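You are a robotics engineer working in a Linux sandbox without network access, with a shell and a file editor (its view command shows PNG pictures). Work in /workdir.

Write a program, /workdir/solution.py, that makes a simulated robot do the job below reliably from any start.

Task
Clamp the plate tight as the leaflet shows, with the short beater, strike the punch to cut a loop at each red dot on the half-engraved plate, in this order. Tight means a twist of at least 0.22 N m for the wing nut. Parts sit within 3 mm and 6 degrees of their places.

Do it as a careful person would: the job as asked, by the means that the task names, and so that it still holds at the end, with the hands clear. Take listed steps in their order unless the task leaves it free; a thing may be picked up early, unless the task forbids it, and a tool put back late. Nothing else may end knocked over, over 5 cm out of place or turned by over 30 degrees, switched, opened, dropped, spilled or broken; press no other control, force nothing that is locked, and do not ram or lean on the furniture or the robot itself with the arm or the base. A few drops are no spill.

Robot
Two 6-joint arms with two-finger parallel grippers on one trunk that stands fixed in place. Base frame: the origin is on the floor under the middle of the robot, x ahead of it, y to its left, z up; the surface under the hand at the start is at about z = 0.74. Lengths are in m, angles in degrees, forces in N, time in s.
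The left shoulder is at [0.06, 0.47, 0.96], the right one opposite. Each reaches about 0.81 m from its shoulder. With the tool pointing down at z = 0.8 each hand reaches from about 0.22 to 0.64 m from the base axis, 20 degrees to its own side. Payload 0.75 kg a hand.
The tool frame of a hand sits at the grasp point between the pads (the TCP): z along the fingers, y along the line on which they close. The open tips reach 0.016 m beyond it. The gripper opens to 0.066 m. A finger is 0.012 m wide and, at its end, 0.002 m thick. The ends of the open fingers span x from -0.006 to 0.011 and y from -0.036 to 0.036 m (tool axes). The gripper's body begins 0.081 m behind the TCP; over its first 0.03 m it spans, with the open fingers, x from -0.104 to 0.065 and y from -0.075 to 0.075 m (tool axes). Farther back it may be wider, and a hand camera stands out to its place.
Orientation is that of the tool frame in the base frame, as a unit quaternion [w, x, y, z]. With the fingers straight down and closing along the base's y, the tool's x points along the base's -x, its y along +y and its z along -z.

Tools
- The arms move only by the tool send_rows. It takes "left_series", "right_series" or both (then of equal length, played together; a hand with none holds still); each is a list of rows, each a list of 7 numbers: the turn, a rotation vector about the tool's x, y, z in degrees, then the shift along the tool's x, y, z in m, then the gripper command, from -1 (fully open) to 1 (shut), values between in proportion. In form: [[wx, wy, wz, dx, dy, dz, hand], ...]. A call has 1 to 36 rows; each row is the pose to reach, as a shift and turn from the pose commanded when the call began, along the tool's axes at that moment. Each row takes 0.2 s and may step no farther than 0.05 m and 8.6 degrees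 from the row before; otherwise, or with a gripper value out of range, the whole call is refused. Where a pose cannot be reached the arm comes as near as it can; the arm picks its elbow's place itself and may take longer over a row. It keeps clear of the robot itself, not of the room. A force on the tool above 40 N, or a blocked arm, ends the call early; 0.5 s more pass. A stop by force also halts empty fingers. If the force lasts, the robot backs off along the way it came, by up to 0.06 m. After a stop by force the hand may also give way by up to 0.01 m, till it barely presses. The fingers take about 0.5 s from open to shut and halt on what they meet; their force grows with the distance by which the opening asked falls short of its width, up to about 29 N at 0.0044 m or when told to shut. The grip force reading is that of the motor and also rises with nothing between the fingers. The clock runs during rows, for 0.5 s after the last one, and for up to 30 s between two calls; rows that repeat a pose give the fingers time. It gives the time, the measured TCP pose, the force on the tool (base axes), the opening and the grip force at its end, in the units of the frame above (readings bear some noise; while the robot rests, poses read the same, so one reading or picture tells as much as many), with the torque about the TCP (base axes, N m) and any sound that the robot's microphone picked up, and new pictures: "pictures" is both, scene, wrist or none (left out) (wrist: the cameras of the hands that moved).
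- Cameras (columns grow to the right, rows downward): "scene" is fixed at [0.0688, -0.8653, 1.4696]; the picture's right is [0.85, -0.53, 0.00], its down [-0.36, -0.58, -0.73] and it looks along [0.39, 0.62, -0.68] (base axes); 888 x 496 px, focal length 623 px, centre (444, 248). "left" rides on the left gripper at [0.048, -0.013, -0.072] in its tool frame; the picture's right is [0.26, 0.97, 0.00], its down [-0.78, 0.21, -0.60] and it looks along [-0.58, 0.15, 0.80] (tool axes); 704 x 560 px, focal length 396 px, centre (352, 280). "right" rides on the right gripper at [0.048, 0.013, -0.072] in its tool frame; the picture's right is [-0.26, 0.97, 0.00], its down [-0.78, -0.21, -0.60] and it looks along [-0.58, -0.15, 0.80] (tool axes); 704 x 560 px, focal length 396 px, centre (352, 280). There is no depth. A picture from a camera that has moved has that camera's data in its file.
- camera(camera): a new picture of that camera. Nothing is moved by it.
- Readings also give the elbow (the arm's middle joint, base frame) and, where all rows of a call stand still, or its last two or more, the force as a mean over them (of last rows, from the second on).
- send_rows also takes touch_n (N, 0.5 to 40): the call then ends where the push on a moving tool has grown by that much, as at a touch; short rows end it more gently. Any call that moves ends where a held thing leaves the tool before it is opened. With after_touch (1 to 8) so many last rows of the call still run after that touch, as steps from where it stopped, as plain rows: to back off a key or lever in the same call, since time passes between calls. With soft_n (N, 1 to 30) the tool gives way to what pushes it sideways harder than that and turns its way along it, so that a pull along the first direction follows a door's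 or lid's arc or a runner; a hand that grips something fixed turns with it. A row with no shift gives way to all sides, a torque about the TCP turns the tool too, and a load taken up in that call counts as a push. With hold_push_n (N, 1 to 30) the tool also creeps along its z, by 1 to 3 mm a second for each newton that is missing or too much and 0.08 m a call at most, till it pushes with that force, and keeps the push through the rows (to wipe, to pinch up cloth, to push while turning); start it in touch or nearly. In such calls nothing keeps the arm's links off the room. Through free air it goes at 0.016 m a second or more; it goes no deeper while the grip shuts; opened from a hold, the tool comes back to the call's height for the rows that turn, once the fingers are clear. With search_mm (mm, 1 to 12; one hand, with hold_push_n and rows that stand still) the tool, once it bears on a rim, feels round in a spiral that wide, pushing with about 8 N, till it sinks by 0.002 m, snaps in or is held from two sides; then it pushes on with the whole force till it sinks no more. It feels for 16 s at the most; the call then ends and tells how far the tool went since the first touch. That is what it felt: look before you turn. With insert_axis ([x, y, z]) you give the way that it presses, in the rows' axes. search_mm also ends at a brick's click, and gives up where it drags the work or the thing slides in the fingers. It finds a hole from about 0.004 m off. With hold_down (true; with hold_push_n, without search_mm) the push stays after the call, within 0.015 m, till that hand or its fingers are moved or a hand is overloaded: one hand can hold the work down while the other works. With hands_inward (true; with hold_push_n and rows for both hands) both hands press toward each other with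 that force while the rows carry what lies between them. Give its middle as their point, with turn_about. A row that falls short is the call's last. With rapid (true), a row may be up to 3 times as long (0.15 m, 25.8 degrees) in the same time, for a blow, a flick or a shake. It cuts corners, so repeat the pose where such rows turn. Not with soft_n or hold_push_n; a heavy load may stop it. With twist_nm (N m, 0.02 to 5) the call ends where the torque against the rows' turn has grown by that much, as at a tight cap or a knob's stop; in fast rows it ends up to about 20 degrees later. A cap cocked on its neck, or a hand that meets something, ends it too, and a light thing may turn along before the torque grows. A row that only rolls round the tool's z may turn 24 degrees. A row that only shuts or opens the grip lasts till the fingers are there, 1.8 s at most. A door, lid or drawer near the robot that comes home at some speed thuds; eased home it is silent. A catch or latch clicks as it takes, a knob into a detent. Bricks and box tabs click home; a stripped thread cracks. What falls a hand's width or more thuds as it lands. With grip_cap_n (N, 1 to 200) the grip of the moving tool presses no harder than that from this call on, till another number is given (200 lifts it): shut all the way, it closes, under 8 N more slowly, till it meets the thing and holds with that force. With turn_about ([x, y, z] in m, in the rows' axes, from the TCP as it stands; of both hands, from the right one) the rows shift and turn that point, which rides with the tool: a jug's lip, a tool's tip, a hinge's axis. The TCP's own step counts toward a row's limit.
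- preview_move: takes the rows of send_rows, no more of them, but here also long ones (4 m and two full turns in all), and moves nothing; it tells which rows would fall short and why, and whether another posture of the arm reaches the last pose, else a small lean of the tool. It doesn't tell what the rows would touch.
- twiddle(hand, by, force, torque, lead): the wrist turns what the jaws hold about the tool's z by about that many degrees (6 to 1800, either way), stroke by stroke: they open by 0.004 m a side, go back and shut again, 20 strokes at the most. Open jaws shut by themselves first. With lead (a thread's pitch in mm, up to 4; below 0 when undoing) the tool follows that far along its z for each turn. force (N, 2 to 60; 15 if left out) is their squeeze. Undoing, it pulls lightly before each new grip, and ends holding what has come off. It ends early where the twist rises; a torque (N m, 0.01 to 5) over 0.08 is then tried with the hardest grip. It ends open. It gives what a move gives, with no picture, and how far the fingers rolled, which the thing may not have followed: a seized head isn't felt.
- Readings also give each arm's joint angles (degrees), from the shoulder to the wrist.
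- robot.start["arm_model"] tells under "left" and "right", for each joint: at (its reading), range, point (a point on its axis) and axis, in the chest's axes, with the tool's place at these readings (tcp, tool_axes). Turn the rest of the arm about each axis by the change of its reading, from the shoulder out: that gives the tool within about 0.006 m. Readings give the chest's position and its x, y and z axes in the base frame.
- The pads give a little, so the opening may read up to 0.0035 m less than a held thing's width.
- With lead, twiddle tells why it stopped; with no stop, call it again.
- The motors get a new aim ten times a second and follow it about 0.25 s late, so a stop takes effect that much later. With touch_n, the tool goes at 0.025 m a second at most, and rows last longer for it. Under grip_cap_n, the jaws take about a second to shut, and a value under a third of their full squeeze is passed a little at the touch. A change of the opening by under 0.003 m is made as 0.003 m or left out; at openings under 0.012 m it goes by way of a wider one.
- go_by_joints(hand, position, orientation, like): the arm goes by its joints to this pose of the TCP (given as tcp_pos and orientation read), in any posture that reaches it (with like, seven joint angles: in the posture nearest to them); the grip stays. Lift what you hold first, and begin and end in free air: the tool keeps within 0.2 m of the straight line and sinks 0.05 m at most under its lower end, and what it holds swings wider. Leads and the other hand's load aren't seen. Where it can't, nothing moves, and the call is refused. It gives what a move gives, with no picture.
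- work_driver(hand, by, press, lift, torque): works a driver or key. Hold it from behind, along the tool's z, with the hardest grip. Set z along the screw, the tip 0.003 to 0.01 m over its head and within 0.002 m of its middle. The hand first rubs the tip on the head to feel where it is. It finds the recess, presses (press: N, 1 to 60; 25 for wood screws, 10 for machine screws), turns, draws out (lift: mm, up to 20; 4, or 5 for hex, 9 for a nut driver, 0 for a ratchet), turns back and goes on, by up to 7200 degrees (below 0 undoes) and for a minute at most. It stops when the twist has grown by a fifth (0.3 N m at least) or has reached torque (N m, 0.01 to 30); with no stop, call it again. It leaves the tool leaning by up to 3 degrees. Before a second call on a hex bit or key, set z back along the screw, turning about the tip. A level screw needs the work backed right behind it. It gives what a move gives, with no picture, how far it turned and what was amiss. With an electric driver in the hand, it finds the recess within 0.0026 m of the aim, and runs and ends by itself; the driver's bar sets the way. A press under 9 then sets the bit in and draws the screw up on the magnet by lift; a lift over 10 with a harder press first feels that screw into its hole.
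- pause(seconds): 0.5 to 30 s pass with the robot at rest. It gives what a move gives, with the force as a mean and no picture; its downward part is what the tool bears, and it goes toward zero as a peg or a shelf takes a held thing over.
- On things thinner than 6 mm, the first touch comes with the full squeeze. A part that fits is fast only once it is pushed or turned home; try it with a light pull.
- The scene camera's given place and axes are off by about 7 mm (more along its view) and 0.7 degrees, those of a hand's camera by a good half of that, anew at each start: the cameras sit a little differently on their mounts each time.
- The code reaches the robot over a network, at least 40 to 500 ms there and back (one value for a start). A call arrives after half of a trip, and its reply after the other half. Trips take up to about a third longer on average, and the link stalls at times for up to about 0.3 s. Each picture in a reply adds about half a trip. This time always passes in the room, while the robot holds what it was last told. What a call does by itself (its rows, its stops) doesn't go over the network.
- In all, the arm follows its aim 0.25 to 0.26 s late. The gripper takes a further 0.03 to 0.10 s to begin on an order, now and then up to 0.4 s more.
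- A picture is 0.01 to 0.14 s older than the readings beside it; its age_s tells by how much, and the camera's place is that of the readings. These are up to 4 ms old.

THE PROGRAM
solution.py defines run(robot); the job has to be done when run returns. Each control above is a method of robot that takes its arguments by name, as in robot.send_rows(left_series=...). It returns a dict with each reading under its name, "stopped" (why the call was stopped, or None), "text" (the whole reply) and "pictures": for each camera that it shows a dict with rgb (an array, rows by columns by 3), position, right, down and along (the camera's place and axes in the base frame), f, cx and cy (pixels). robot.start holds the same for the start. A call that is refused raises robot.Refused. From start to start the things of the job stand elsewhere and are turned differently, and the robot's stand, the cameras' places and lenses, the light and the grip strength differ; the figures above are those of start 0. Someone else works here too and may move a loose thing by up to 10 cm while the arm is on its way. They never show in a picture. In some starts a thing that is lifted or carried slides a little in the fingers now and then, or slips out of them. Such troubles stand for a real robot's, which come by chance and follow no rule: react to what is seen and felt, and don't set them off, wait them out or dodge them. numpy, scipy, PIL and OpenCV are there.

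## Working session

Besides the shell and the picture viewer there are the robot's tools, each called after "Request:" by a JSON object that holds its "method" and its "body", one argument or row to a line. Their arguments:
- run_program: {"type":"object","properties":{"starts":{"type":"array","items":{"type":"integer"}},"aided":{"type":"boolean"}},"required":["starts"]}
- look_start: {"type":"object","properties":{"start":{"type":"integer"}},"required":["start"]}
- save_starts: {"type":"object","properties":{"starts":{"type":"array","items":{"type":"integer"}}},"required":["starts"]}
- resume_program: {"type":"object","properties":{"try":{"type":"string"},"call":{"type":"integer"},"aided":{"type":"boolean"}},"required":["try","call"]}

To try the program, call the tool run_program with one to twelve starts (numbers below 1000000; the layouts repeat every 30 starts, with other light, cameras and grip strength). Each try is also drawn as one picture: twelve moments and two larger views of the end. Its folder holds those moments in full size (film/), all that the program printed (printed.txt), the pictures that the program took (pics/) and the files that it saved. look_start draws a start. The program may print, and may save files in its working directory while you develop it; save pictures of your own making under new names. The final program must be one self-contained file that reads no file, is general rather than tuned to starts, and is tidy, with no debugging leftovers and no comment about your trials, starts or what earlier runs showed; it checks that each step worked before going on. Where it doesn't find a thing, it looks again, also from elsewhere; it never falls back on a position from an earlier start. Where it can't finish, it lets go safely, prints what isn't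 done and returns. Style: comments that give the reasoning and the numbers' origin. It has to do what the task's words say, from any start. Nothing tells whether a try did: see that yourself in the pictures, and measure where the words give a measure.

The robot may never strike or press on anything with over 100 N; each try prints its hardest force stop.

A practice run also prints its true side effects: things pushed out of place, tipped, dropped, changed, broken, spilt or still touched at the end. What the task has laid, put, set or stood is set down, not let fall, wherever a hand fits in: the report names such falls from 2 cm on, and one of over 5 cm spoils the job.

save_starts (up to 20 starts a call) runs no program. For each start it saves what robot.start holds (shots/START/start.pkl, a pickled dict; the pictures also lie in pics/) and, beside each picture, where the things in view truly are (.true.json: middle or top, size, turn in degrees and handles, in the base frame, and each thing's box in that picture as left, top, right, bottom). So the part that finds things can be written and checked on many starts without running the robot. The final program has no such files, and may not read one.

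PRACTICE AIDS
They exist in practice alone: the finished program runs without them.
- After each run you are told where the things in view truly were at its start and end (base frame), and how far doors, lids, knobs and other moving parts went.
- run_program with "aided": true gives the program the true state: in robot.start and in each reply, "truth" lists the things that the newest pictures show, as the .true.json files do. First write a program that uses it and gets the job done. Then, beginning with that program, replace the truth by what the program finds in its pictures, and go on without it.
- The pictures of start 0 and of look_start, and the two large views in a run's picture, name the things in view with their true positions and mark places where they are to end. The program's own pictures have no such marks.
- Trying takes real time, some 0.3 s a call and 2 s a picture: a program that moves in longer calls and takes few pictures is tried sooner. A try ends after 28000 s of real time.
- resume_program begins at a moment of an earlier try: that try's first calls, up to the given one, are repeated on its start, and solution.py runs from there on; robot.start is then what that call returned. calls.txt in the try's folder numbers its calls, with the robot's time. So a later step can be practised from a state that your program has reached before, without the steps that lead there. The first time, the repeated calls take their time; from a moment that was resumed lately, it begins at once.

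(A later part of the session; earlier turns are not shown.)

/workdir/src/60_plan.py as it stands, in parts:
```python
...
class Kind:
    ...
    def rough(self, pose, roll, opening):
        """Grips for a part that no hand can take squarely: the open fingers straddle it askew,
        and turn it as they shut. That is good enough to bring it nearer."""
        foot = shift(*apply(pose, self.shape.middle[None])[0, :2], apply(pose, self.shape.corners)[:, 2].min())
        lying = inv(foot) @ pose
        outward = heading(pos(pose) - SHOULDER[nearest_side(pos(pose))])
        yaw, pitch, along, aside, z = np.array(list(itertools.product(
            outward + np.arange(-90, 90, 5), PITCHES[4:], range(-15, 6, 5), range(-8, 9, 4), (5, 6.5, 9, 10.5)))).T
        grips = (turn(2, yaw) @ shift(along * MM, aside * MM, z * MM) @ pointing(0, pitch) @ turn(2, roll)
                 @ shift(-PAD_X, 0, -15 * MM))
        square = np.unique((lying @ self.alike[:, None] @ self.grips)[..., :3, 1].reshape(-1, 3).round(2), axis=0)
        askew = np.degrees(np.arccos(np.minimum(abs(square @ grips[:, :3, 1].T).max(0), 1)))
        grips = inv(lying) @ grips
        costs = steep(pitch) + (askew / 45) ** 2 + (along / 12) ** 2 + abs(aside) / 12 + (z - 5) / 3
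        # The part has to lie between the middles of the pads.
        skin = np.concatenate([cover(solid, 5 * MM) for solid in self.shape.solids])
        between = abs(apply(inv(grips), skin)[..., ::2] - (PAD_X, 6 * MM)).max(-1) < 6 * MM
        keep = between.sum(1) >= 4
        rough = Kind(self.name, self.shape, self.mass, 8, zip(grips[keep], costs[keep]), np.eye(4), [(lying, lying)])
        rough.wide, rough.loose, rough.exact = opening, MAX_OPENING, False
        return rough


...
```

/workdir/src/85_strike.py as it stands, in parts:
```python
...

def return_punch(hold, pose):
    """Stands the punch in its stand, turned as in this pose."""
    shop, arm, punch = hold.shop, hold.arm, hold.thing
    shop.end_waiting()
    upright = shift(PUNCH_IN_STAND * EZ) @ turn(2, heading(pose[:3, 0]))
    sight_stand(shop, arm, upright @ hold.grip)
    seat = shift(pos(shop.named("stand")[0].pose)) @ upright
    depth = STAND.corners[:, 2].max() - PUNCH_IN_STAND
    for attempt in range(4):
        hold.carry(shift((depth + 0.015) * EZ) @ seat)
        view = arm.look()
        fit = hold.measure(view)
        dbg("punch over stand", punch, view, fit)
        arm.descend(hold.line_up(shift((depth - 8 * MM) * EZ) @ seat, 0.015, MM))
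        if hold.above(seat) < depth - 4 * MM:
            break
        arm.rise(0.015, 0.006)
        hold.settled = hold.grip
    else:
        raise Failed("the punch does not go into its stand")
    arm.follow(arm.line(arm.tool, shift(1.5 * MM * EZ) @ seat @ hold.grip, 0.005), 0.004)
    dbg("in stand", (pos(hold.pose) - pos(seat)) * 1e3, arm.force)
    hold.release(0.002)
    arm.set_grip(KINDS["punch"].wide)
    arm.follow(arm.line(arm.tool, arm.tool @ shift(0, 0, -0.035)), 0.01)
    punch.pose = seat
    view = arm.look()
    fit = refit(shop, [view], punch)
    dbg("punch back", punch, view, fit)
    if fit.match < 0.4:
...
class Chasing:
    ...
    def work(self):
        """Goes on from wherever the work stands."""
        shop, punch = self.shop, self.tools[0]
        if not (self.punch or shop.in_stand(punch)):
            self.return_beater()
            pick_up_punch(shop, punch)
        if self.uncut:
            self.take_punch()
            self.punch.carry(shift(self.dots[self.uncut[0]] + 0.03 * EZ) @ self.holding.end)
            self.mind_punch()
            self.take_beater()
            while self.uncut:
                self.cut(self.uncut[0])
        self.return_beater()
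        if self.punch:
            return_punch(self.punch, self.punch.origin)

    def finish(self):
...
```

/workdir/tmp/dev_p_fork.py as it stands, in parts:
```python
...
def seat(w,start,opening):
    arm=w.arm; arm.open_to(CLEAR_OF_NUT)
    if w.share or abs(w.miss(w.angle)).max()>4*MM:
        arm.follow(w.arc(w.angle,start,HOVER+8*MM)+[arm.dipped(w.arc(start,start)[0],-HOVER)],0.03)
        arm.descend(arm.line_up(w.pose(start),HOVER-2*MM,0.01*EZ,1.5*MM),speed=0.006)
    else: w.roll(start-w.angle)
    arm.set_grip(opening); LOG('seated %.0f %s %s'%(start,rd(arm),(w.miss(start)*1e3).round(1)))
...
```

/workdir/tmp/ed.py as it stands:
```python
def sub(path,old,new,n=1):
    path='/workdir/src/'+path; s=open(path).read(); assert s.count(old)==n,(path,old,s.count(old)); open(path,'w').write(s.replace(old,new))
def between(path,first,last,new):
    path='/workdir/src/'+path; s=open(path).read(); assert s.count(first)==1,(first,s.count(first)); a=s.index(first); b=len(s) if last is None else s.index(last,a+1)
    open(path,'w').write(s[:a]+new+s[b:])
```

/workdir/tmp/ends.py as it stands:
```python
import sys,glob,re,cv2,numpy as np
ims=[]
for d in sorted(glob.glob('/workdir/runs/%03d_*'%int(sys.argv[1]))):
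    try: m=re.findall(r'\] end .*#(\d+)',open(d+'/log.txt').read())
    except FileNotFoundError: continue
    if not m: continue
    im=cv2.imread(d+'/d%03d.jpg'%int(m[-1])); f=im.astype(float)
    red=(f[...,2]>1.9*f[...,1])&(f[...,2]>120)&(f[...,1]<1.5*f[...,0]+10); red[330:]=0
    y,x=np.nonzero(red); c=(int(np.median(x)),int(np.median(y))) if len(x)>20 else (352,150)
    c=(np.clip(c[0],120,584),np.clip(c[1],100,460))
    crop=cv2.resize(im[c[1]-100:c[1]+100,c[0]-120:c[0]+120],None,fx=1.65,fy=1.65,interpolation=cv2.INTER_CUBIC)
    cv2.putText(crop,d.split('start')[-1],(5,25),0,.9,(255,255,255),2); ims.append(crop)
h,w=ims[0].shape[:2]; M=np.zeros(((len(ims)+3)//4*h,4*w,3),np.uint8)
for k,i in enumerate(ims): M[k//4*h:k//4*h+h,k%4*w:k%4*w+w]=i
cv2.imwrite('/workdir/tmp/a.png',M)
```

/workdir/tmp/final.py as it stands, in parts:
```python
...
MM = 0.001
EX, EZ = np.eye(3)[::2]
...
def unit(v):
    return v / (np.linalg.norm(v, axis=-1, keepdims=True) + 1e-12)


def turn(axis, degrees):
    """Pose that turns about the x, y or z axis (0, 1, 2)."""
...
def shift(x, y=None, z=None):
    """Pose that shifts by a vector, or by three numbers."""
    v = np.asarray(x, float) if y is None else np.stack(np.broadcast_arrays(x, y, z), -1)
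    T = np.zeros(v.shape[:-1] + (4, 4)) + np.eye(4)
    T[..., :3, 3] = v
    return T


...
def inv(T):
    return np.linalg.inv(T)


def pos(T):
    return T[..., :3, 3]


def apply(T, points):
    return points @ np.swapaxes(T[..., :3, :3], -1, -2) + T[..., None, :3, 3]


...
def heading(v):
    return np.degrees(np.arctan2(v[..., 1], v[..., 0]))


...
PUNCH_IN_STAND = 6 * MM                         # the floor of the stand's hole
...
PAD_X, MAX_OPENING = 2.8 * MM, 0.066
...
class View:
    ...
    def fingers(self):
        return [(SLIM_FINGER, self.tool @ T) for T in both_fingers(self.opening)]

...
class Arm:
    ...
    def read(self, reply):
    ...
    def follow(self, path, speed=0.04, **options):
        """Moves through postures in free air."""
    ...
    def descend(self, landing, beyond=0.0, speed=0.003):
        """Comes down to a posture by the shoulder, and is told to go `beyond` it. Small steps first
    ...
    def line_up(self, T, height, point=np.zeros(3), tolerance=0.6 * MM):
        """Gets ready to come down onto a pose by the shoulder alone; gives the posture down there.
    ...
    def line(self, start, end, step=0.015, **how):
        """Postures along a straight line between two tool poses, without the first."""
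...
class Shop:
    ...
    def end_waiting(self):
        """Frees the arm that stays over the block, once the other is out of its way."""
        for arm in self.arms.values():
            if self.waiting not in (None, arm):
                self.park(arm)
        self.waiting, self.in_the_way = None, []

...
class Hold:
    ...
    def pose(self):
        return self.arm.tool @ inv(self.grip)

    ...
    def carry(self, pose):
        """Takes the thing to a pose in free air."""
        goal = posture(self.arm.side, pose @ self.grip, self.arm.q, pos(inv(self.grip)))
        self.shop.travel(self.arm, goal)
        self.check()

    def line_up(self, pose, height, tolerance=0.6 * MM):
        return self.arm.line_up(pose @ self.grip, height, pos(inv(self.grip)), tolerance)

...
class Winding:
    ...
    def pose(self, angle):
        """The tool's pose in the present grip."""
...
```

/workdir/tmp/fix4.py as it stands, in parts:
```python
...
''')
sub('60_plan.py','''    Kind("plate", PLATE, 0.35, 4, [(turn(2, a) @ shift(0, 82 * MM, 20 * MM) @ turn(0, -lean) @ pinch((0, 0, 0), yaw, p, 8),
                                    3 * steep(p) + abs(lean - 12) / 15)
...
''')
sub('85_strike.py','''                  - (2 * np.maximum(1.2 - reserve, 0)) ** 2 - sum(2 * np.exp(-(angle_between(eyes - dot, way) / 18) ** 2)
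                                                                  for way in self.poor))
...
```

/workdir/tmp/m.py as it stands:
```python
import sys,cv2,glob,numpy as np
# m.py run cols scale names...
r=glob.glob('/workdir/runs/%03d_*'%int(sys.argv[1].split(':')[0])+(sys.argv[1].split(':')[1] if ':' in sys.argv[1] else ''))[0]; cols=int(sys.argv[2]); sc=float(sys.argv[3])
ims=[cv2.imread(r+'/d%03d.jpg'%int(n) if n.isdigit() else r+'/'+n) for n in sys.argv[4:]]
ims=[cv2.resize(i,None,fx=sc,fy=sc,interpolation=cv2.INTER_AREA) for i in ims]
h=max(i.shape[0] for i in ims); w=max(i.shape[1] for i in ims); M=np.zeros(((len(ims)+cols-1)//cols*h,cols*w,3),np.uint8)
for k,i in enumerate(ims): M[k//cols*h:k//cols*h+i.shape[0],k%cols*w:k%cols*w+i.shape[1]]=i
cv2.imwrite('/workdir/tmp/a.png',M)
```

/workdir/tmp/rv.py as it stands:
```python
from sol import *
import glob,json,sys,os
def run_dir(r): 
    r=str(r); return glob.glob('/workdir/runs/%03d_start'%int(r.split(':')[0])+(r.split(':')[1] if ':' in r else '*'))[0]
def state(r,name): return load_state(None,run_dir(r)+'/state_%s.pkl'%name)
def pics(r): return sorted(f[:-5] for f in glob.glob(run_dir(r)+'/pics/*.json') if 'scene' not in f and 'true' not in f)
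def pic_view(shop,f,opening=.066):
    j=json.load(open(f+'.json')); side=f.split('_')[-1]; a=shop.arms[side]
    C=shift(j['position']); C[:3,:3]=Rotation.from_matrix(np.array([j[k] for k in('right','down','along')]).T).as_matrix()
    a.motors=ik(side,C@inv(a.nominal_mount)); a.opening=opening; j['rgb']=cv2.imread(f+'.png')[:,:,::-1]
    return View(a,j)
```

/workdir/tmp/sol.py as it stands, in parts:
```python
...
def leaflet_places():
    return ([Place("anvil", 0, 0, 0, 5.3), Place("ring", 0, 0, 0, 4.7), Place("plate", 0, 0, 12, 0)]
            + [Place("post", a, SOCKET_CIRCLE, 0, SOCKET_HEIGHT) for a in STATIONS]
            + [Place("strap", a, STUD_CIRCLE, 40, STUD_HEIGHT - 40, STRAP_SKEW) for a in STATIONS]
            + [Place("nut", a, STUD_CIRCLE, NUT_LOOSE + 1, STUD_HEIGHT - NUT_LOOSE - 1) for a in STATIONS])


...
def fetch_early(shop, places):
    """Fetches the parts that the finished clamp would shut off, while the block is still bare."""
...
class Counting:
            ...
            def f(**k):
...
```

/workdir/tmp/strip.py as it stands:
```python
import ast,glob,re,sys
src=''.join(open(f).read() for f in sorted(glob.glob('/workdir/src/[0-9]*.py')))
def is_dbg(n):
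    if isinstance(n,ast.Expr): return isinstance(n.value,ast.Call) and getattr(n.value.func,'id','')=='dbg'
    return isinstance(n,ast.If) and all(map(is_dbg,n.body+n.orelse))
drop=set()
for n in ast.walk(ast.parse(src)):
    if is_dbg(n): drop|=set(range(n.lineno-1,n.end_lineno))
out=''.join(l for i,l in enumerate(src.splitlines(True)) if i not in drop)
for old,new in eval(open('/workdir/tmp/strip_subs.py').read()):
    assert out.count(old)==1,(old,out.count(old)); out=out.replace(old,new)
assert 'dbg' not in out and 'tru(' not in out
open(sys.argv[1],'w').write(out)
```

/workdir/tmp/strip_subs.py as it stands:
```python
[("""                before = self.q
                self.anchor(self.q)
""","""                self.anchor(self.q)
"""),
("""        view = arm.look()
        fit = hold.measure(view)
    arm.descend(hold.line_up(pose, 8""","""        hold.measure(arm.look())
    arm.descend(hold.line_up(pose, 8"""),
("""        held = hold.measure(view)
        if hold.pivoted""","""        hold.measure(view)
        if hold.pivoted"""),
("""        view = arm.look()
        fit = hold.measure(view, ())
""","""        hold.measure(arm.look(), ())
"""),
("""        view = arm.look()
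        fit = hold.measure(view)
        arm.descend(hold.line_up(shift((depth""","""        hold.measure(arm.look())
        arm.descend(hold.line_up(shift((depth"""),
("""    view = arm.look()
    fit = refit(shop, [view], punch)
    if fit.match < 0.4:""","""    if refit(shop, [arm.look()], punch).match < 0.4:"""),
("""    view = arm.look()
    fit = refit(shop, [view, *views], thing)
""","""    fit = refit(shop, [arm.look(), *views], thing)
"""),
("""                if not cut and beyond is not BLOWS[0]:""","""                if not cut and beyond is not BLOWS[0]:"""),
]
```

```bash
cd /workdir; cat runs/088_start321/log.txt | cut -c1-200; cat runs/088_start321/printed.txt | tail -20; tail -n 3 runs/088_start321/calls.txt; ls runs/088_start321; echo; tail -n 70 runs/088_start313/log.txt | cut -c1-170
```

```text
[47 109s] find stand 0 [np.float64(0.89)]
[47 109s] find ring 0 [np.float64(0.98)]
[47 109s] find plate 0 [np.float64(0.92)]
[47 109s] find beater 0 [np.float64(0.89)]
[47 109s] find strap 0 [np.float64(0.95), np.float64(0.97), np.float64(0.96)]
[47 109s] find nut 0 [np.float64(0.92), np.float64(0.89), np.float64(0.82)]
[47 109s] find anvil 0 [np.float64(0.85)]
[47 109s] find post 0 [np.float64(0.65), np.float64(0.78), np.float64(0.72)]
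[47 109s] STATE cal at call 47
45 105.9 s send_rows
46 108.4 s send_rows
47 109.3 s send_rows
calls.txt
film
film.png
log.txt
pics
printed.txt
solution.py
state_cal.pkl

[1567 3244s] lifted punch 8.112 7.673 [ 3.17 -0.04] [ 7.2 -2.1 -7.2]
[1570 3262s] take beater m0.88/172 [-0.7 -0.5  1. ] #173
[1573 3270s] line_up 1 0.7965 0.412
[1574 3271s] descend 0 0.08741 0.01656 1.662 8.552
[1576 3274s] at [0.47 0.08 0.21] [0.33 0.29 0.82] 8.090555
[1577 3276s] width 0.0473
[1578 3278s] lifted beater 11.26 9.499 [3.55 1.38] [ 1.8  0.5 -8.3]
[1578 3278s] aside 0.7398 [35.13 31.23 99.66 75.89 65.57 69.32]
[1581 3294s] punch m1.00/68 [-3.56  1.29 -0.77  1.11  2.08 -0.1 ] #174
[1584 3298s] line_up 2 0.1268 0.8077
[1586 3301s] descend 1 0.2958 0.2203 4.416 10.2
[1588 3304s] lower -2.444 -2.55
[1589 3305s] watch m0.85/79 m0.80/86 0.6877 False [-0.13 -1.9  -0.42] [-3.82  0.32 -1.06 -0.5  -0.58 -0.33] #175
[1589 3305s] tip m0.61/33 0 [-5.14  3.63  0.  ] 1.722 #176
[1589 3305s] miss True [-6.83  1.33  0.  ] [-0.18  1.55 -2.5 ] [-1.4  2.   5. ] [ 6.65  0.22 -2.5 ] 
[1591 3308s] line_up 0 0.3708 0.2449
[1592 3310s] descend 0 0.05458 0.06633 2 10.49
[1594 3313s] lower 0.02555 -0.07781
[1595 3314s] watch m0.90/77 m0.79/82 0.665 False [ 0.26 -2.17 -0.38] [-3.98  0.27 -1.08 -0.59 -0.58 -0.27] #177
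[1595 3314s] tip m0.58/31 0 [ 1.41 -0.51  0.  ] 2.195 #178
[1595 3314s] miss True [ 0.34 -1.09  0.  ] [ 1.29 -1.7  -0.04] [-2.8  6.7  7.9] [ 7.61 -0.39 -2.54] 
[1600 3329s] ridge 1 2.9478087
[1600 3329s] watch m0.88/82 m0.81/77 0.6843 True [-0.08 -2.16 -0.28] [-3.11 -0.21 -1.17 -0.59 -1.18  0.42] #179
[1600 3329s] blow 0 [0.07] True  
[1601 3331s] aside 0.5592 [ 26.49  36.83 107.31  85.37  80.01  47.75]
[1603 3340s] punch m1.00/68 [-3.9   1.67 -0.72  1.38  2.28 -0.13] #180
[1608 3348s] line_up 4 0.4377 0.7143
[1610 3351s] descend 1 0.3537 0.1893 2.611 7.398
[1612 3354s] lower 0.4461 0.3704
[1613 3355s] watch m0.86/78 m0.69/93 0.5967 False [ 0.26 -2.22 -0.93] [-4.08 -0.23 -1.22 -0.62 -1.05  0.58] #181
[1613 3355s] tip m0.48/44 0 [1.22 0.03 0.  ] 2.462 #182
[1613 3355s] miss True [-0.25 -0.23  0.  ] [ 0.68 -0.34  0.4 ] [-1.7  6.   6.3] [ 8.54 -0.5  -2.14] 
[1618 3370s] ridge 1 2.5012543
[1618 3370s] watch m0.71/93 m0.67/93 0.5956 True [ 0.43 -2.2  -0.94] [ 2.99  0.77  1.44 -0.56 -2.97  0.66] #183
[1618 3370s] blow 1 [0.07] True  
[1619 3372s] aside 0.3883 [ 34.19  27.52  91.5   27.88  27.34 133.04]
[1621 3382s] punch m0.99/69 [-4.18  1.91 -0.77  1.53  2.4  -0.14] #184
[1623 3385s] line_up 1 0.2058 1.329
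[1626 3389s] descend 2 0.4354 -0.2105 1.131 4.857
[1628 3392s] lower 0.1483 0.05165
[1629 3393s] watch m0.81/77 m0.74/47 0.5871 False [-0.15 -2.17 -0.8 ] [-3.85 -0.3  -1.44 -0.74 -2.64  0.98] #185
[1629 3393s] miss True [-0.04 -0.03  0.  ] [0.84 0.22 0.01] [-3.   3.6  6.6] [ 9.42 -0.25 -2.13] 
[1634 3406s] ridge 1 3.9512005
[1634 3406s] watch m0.67/87 m0.53/45 0.5581 True [-0.14 -2.43 -0.56] [ 0.18  0.77  1.09 -0.65 -1.86  0.28] #186
[1634 3406s] blow 2 [0.07] True  
[1638 3420s] held beater m0.84/81 #187
[1639 3421s] line_up 0 1.447 0.4153
[1641 3424s] descend 1 0.1639 0.002332 2.747 4.142
[1642 3425s] down 1.551
[1648 3441s] stand stand m0.71/105 [-4.95 -2.48 -0.21] #188
[1650 3446s] punch over stand punch m1.00/69 #189
[1653 3450s] line_up 2 0.9042 0.5436
[1654 3452s] descend 0 0.2724 0.121 1.214 15
[1659 3460s] punch over stand punch m1.00/69 #190
[1661 3463s] line_up 1 1.057 0.1768
[1662 3464s] descend 0 0.1431 0.03766 1.124 15.12
[1667 3473s] punch over stand punch m1.00/68 #191
[1669 3476s] line_up 1 1.141 0.5132
[1670 3477s] descend 0 0.2695 0.1627 1.197 13.31
[1675 3486s] punch over stand punch m0.99/68 #192
[1678 3490s] line_up 2 0.385 0.5188
[1679 3492s] descend 0 0.2162 0.3077 1.774 15.48
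[1682 3497s] GIVE UP the punch does not go into its stand 
[1682 3497s] STATE last at call 1682
[1684 3502s] stand stand m0.70/105 [ 0.69  0.6  -0.55] #193
[1686 3506s] punch over stand punch m1.00/68 #194
[1690 3512s] line_up 3 0.8762 0.615
[1691 3514s] descend 0 0.225 0.06016 1.038 14.93
[1693 3519s] in stand [ 1.16 -1.3  -0.05] [-5.6  2.3  3.5]
[1699 3528s] punch back punch m0.92/128 #195
```

```bash
cd /workdir/tmp; cat > fk7.py <<'E'
from rv import *
import sol,time,resource,faulthandler
faulthandler.dump_traceback_later(100,exit=True)
sol.LOG=lambda s: print(s,flush=True)
shop=state('88:321','cal'); places=leaflet_places()
for n in ('plan_fetch','plan_rake','start_station'):
    def wrapf(f,n=n):
        def g(*a):
            t=time.time(); r=f(*a); print(n,'%.1fs'%(time.time()-t),resource.getrusage(0).ru_maxrss//1024,'MB',getattr(r,'cost',getattr(r,'least',None)),flush=True); return r
        return g
    setattr(sol,n,wrapf(getattr(sol,n)))
def stop(*a): print('ACT'); sys.exit()
sol.rake=sol.take=stop
sol.fetch_early(shop,places)
E
python3 fk7.py 2>&1 | tail -30; cat ../runs/088_start321/printed.txt | wc; free -m
```

```text
start_station 0.0s 233 MB inf
plan_fetch 2.0s 406 MB 3.762087244698436
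fetch strap False right 3.762 [ 0.63 -0.21  0.74] [ 0.56 -0.45  0.74]
ACT
      0       0       0
               total        used        free      shared  buff/cache   available
Mem:            3984         431        2801          13        1014        3552
Swap:              0           0           0
```

```bash
cd /workdir/tmp; python3 m.py 88:313 3 0.55 188 189 192 193 194 195; grep -a -h "stand stand\|punch over stand\|in stand \[" ../runs/088*/log.txt | cut -c1-90 | sed 's/punch over stand punch/O/; s/^\[[0-9 s]*\]//' | tr '\n' '|' | cut -c1-3500
```

```text
 stand stand m0.99/115 [ 0.5  -1.03  0.17] #170| stand stand m0.71/105 [-4.95 -2.48 -0.21] #188| O m1.00/69 #189| O m1.00/69 #190| O m1.00/68 #191| O m0.99/68 #192| stand stand m0.70/105 [ 0.69  0.6  -0.55] #193| O m1.00/68 #194| in stand [ 1.16 -1.3  -0.05] [-5.6  2.3  3.5]| stand stand m0.99/119 [3.4  3.02 1.02] #173| stand stand m0.74/108 [-1.95 -1.42 -0.58] #192| O m0.95/110 #193| in stand [0.06 0.08 0.35] [-6.8  0.   4.3]| stand stand m0.99/114 [ 0.25 -0.1   0.86] #198| stand stand m0.81/96 [ 1.41 -0.29  0.53] #223| O m0.96/119 #224| in stand [0.67 0.72 2.37] [-8.8  2.   3.5]| stand stand m0.99/116 [ 0.07 -0.13  1.07] #149| stand stand m0.76/102 [-0.09 -0.27 -0.78] #190| O m0.98/124 #191| in stand [0.27 0.03 3.11] [-7.4  3.7  3.9]| stand stand m0.99/113 [-0.42  0.22  1.65] #147| stand stand m0.78/103 [-0.56 -0.34  0.03] #173| O m0.82/108 #174| in stand [ 0.07 -0.91  2.2 ] [-6.3 -2.   3.4]| stand stand m0.98/112 [-0.47  0.17  1.2 ] #147| stand stand m0.76/108 [-0.11  0.16 -0.5 ] #174| O m0.87/125 #175| in stand [1.57 0.54 1.31] [-5.1 -3.   2.8]| stand stand m0.99/113 [0.01 0.34 1.58] #201| stand stand m0.76/123 [-0.24 -0.23 -0.05] #227| O m0.87/135 #228| in stand [ 3.   -1.92  2.64] [-7.2  4.   3. ]| stand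 stand m0.98/113 [-1.24  0.15  0.56] #159| stand stand m0.74/110 [ 0.31  1.23 -0.41] #178| O m0.79/130 #179| in stand [ 2.3 -0.4  3.6] [-6.9  3.2  4. ]| stand stand m0.99/114 [-0.69  0.43  1.26] #140| stand stand m0.81/95 [-2.24 -2.07 -0.66] #159| O m0.98/116 #160| in stand [ 0.67 -0.71  2.5 ] [-7.   4.4  3.9]| stand stand m0.98/112 [0.15 0.3  0.24] #139| stand stand m0.73/114 [-4.6  -0.92 -0.04] #162| O m0.84/117 #163| in stand [ 0.43 -0.09  1.44] [-7.3  3.   4.1]| stand stand m0.95/80 [-0.13 -0.24 -0.7 ] #129| stand stand m0.72/109 [-0.02 -0.5   0.96] #152| O m0.91/113 #153| in stand [ 0.86 -0.19  1.45] [-4.9  3.7  3.8]|
```

View /workdir/tmp/a.png

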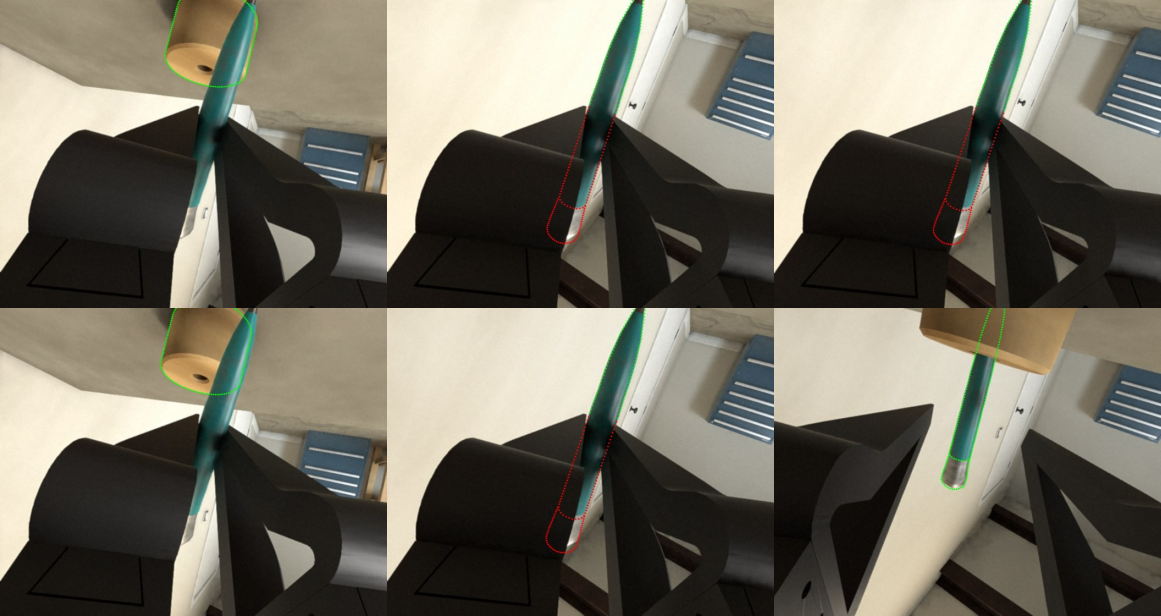

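```bash
cd /workdir/tmp; cat > fix5.py <<'E'
from ed import *
sub('60_plan.py','''        between = abs(apply(inv(grips), skin)[..., ::2] - (PAD_X, 6 * MM)).max(-1) < 6 * MM
        keep = between.sum(1) >= 4
''','''        keep = np.concatenate([(abs(apply(inv(some), skin)[..., ::2] - (PAD_X, 6 * MM)).max(-1) < 6 * MM).sum(1) >= 4
                               for some in np.array_split(grips, 100)])
''')
sub('85_strike.py','''def return_punch(hold, pose):
    """Stands the punch in its stand, turned as in this pose."""
    shop, arm, punch = hold.shop, hold.arm, hold.thing
    shop.end_waiting()
    upright = shift(PUNCH_IN_STAND * EZ) @ turn(2, heading(pose[:3, 0]))
''','''def return_punch(hold, pose, bias=np.zeros(3)):
    """Stands the punch in its stand, turned as in this pose. `bias`: how far the hand has to aim
    beyond where the tip is to be, in the punch's frame."""
    shop, arm, punch = hold.shop, hold.arm, hold.thing
    shop.end_waiting()
    upright = shift(PUNCH_IN_STAND * EZ) @ turn(2, heading(pose[:3, 0]))
''')
sub('85_strike.py','''    for attempt in range(4):
        hold.carry(shift((depth + 0.015) * EZ) @ seat)
''','''    # The camera judges worst how far away the tip is, so later tries are made nearer and farther.
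    for farther in np.array([0, 4, -4, 8, -8, 0]) * MM:
        hold.carry(shift((depth + 0.015) * EZ) @ seat)
''')
sub('85_strike.py','''        arm.descend(hold.line_up(shift((depth - 8 * MM) * EZ) @ seat, 0.015, MM))
''','''        aim = seat[:3, :3] @ bias + farther * unit(pos(hold.pose - arm.tool @ arm.mount) * [1, 1, 0])
        arm.descend(hold.line_up(shift(aim + (depth - 8 * MM) * EZ) @ seat, 0.015, MM))
''')
sub('85_strike.py','''    arm.follow(arm.line(arm.tool, shift(1.5 * MM * EZ) @ seat @ hold.grip, 0.005), 0.004)
''','''    # In the end the hole's rim guides the shaft, half way between tip and fingers.
    arm.follow(arm.line(arm.tool, shift(aim / 2 + 1.5 * MM * EZ) @ seat @ hold.grip, 0.005), 0.004)
''')
sub('85_strike.py','''            return_punch(self.punch, self.punch.origin)
''','''            return_punch(self.punch, self.punch.origin, self.bias * [1, 1, 0] @ self.holding.end[:3, :3])
''')
s=open('strip_subs.py').read().replace('''        arm.descend(hold.line_up(shift((depth"""''','''        aim = seat"""'''); open('strip_subs.py','w').write(s)
E
python3 fix5.py; cd ..; ./build.sh r; python3 tmp/strip.py tmp/final.py; python3 tmp/lint.py tmp/final.py | grep -v "^unused"; awk 'length>120{print NR": "$0}' tmp/final.py; cd tmp; python3 fk7.py 2>&1 | tail -5; python3 ends.py 88; grep -a -B12 -A6 "blocked" ../runs/088_start324/log.txt | cut -c1-150 | head -60
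```

```text
built 3316
start_station 0.0s 233 MB inf
plan_fetch 1.3s 245 MB 3.762087244698436
fetch strap False right 3.762 [ 0.63 -0.21  0.74] [ 0.56 -0.45  0.74]
ACT
[1777 3510s] descend 1 -0.02862 -0.2289 1.968 6.457
[1779 3513s] lower 0.04467 0.007874
[1780 3514s] watch m0.99/73 m0.83/116 0.5673 False [1.5  0.98 0.17] [12.6  -0.9   2.73 -0.53 -0.62 -0.05] #208
[1780 3514s] tip m0.81/32 0 [ 1.98 -0.3   0.  ] 1.228 #209
[1780 3514s] miss True [1.82 0.54 0.  ] [ 2.34 -0.58 -0.03] [-4.   6.   7.8] [ 2.64  1.61 -0.93] 
[1787 3524s] line_up 5 0.5988 0.9699
[1789 3527s] descend 1 0.3243 0.1272 1.706 4.918
[1791 3530s] lower 0.4362 -0.07362
[1792 3531s] watch m0.97/74 m0.75/123 0.5406 False [1.44 1.36 0.15] [12.65 -0.88  2.69 -0.56 -0.57 -0.04] #210
[1792 3531s] tip m0.77/31 0 [ 0.88 -0.83 -0.  ] 1.524 #211
[1792 3531s] miss True [ 0.83 -0.82 -0.  ] [ 0.7  -0.49 -0.11] [0.1 1.4 4.9] [ 2.51  1.94 -1.05] 
[1795 3540s] TEXT stops so far: 1
[1795 3540s] TEXT stopped in row 6 (right hand): the arm was blocked; the commanded pose is now the measured one
[1795 3540s] TROUBLE stopped in row 6 (right hand): the arm was blocked; the commanded pose is now the measured one
[1798 3544s] anchor [ 0.   -0.   -0.05 -0.07 -0.02  0.03]
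[1799 3547s] TROUBLE stopped in row 8 (right hand): the arm was blocked; the commanded pose is now the measured one
[1802 3551s] anchor [ 0.01  0.04 -0.07 -0.01 -0.01  0.01]
[1804 3558s] aside 0.2874 [ 34.69  33.5   80.27  39.02  39.81 -63.42]
[1806 3566s] punch m0.88/132 [ 0.07 -0.72  2.21 -0.87 -0.2   0.44] #212
[1811 3574s] line_up 4 0.8196 1.452
[1814 3578s] descend 2 -0.2143 -0.6953 1.913 9.693
[1816 3581s] lower 0.1026 0.05978
```

View /workdir/tmp/a.png

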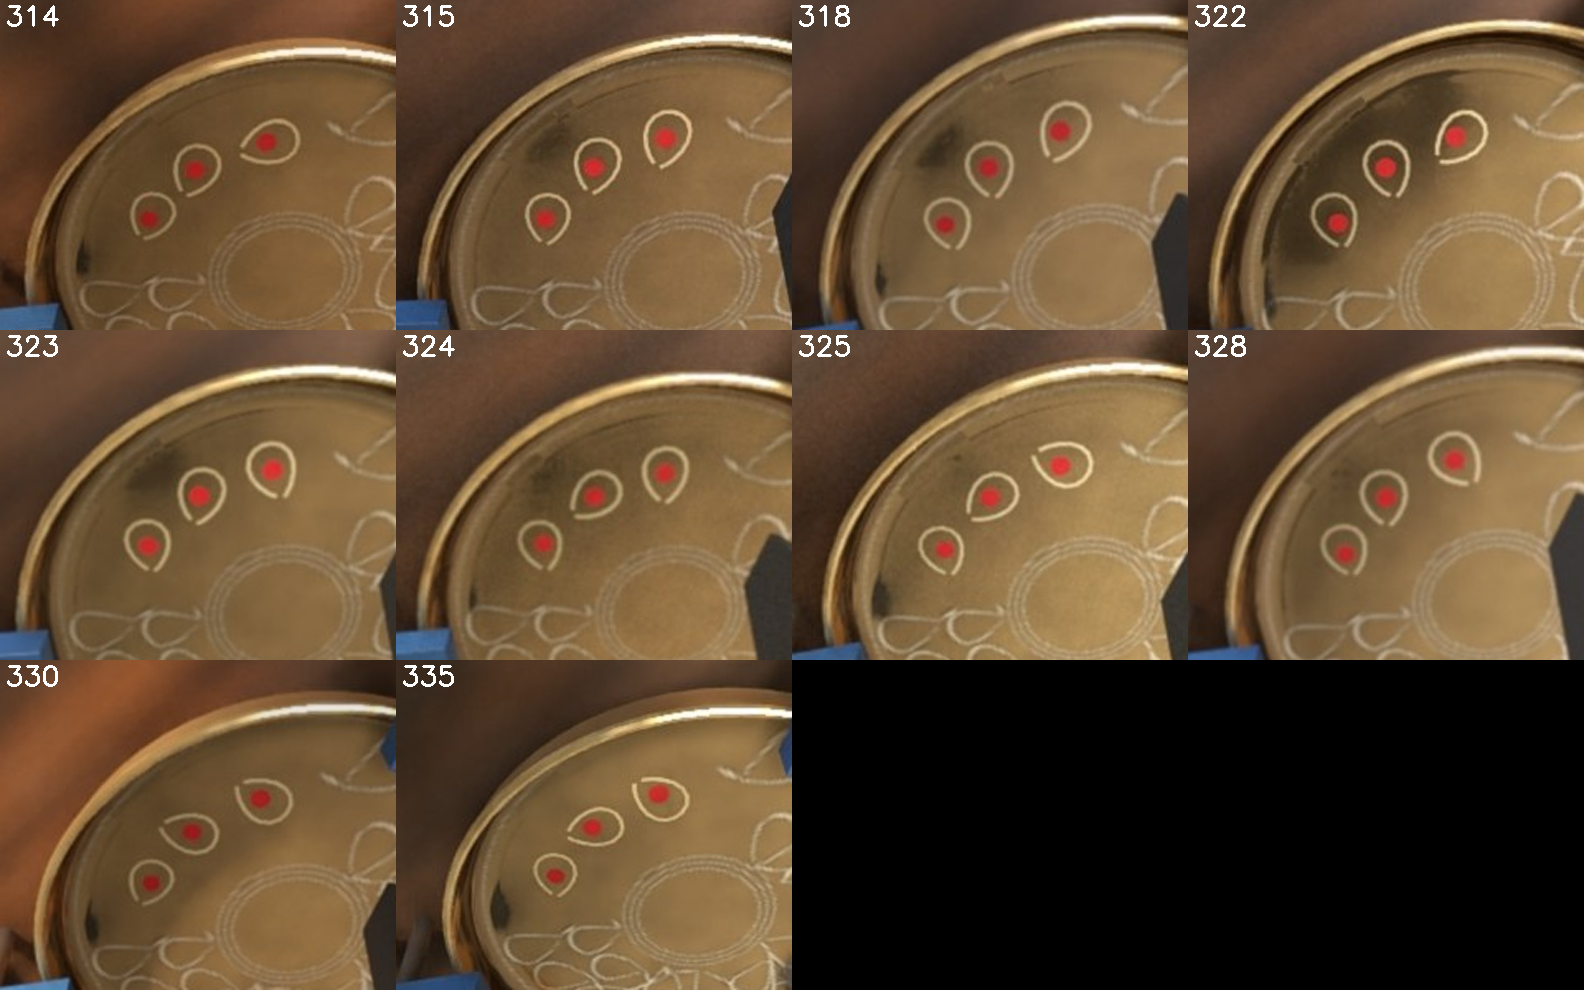

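```bash
cd /workdir; cp -r src tmp/src_bak_s19; cp tmp/final.py solution.py; python3 -c "import ast;ast.parse(open('solution.py').read())"; wc -l solution.py; grep -n -i "#.*\(start\|trial\|earlier\|runs\b\|batch\|debug\|todo\)\|open(\|pickle\|truth\|print(" solution.py | cut -c1-160; grep -n "^def return_punch" -A 34 solution.py; tail -n 38 solution.py; python3 - <<'E'
import re
s=open('/workdir/solution.py').read()
print(len(re.findall(r'\n\n\n\n',s)), len(re.findall(r'[ \t]+\n',s)))
E
```

```text
3114 solution.py
45:    print(*words, flush=True)
122:# Arm kinematics. Lengths and joint ranges are those of robot.start["arm_model"]; the left arm's
807:        # The first step starts from the present command, or half a degree short of where the shoulder should give.
1059:def footprint(shape, T, cell):
1098:        scores = np.array([correlate(like, footprint(look.shape, turn(2, yaw) @ rest, chart.cell)) for yaw in yaws])
2792:def return_punch(hold, pose, bias=np.zeros(3)):
2793-    """Stands the punch in its stand, turned as in this pose. `bias`: how far the hand has to aim
2794-    beyond where the tip is to be, in the punch's frame."""
2795-    shop, arm, punch = hold.shop, hold.arm, hold.thing
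2796-    shop.end_waiting()
2797-    upright = shift(PUNCH_IN_STAND * EZ) @ turn(2, heading(pose[:3, 0]))
2798-    sight_stand(shop, arm, upright @ hold.grip)
2799-    seat = shift(pos(shop.named("stand")[0].pose)) @ upright
2800-    depth = STAND.corners[:, 2].max() - PUNCH_IN_STAND
2801-    # The camera judges worst how far away the tip is, so later tries are made nearer and farther.
2802-    for farther in np.array([0, 4, -4, 8, -8, 0]) * MM:
2803-        hold.carry(shift((depth + 0.015) * EZ) @ seat)
2804-        hold.measure(arm.look())
2805-        aim = seat[:3, :3] @ bias + farther * unit(pos(hold.pose - arm.tool @ arm.mount) * [1, 1, 0])
2806-        arm.descend(hold.line_up(shift(aim + (depth - 8 * MM) * EZ) @ seat, 0.015, MM))
2807-        if hold.above(seat) < depth - 4 * MM:
2808-            break
2809-        arm.rise(0.015, 0.006)
2810-        hold.settled = hold.grip
2811-    else:
2812-        raise Failed("the punch does not go into its stand")
2813-    # In the end the hole's rim guides the shaft, half way between tip and fingers.
2814-    arm.follow(arm.line(arm.tool, shift(aim / 2 + 1.5 * MM * EZ) @ seat @ hold.grip, 0.005), 0.004)
2815-    hold.release(0.002)
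2816-    arm.set_grip(KINDS["punch"].wide)
2817-    arm.follow(arm.line(arm.tool, arm.tool @ shift(0, 0, -0.035)), 0.01)
2818-    punch.pose = seat
2819-    if refit(shop, [arm.look()], punch).match < 0.4:
2820-        raise Moved(punch)
2821-
2822-
2823-def pick_up_punch(shop, punch):
2824-    """Takes the punch from where it has fallen to its stand."""
2825-    kind, terrain = FALLEN_PUNCH, shop.terrain(punch)
2826-    seat = shop.named("stand")[0].pose @ shift(PUNCH_IN_STAND * EZ)
        raise Failed("punch and beater keep slipping or catching")


# ----------------------------------------------------------------------------------------------
# The job
# ----------------------------------------------------------------------------------------------

def let_go(shop):
    """Puts back whatever the hands hold, and takes them out of the way."""
    for arm in sorted(2 * list(shop.arms.values()), key=lambda arm: arm is shop.waiting):
        try:
            if arm.hold and arm.hold.thing.name == "punch":
                return_punch(arm.hold, arm.hold.origin)
            elif arm.hold:
                put_back(arm.hold)
            shop.park(arm)
        except Failed as trouble:
            get_clear(shop, trouble)


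def run(robot):
    """Builds the clamp in the leaflet's order, tightens it, and cuts the three loops."""
    shop, places = Shop(robot), leaflet_places()
    to_do = ["put the clamp together", "tighten the wing nuts", "cut the loops and put the tools back"]
    try:
        shop.survey()
        fetch_early(shop, places)
        for place in places:
            fit_part(shop, place)
        to_do.pop(0)
        tighten_clamp(shop, places)
        to_do.pop(0)
        Chasing(shop).finish()
        to_do.pop(0)
    except Exception as trouble:                # whatever it is, the hands still have to let go safely
        note("giving up:", trouble)
    let_go(shop)
    note("not done: " + "; ".join(to_do) if to_do else "done")
0 0
```

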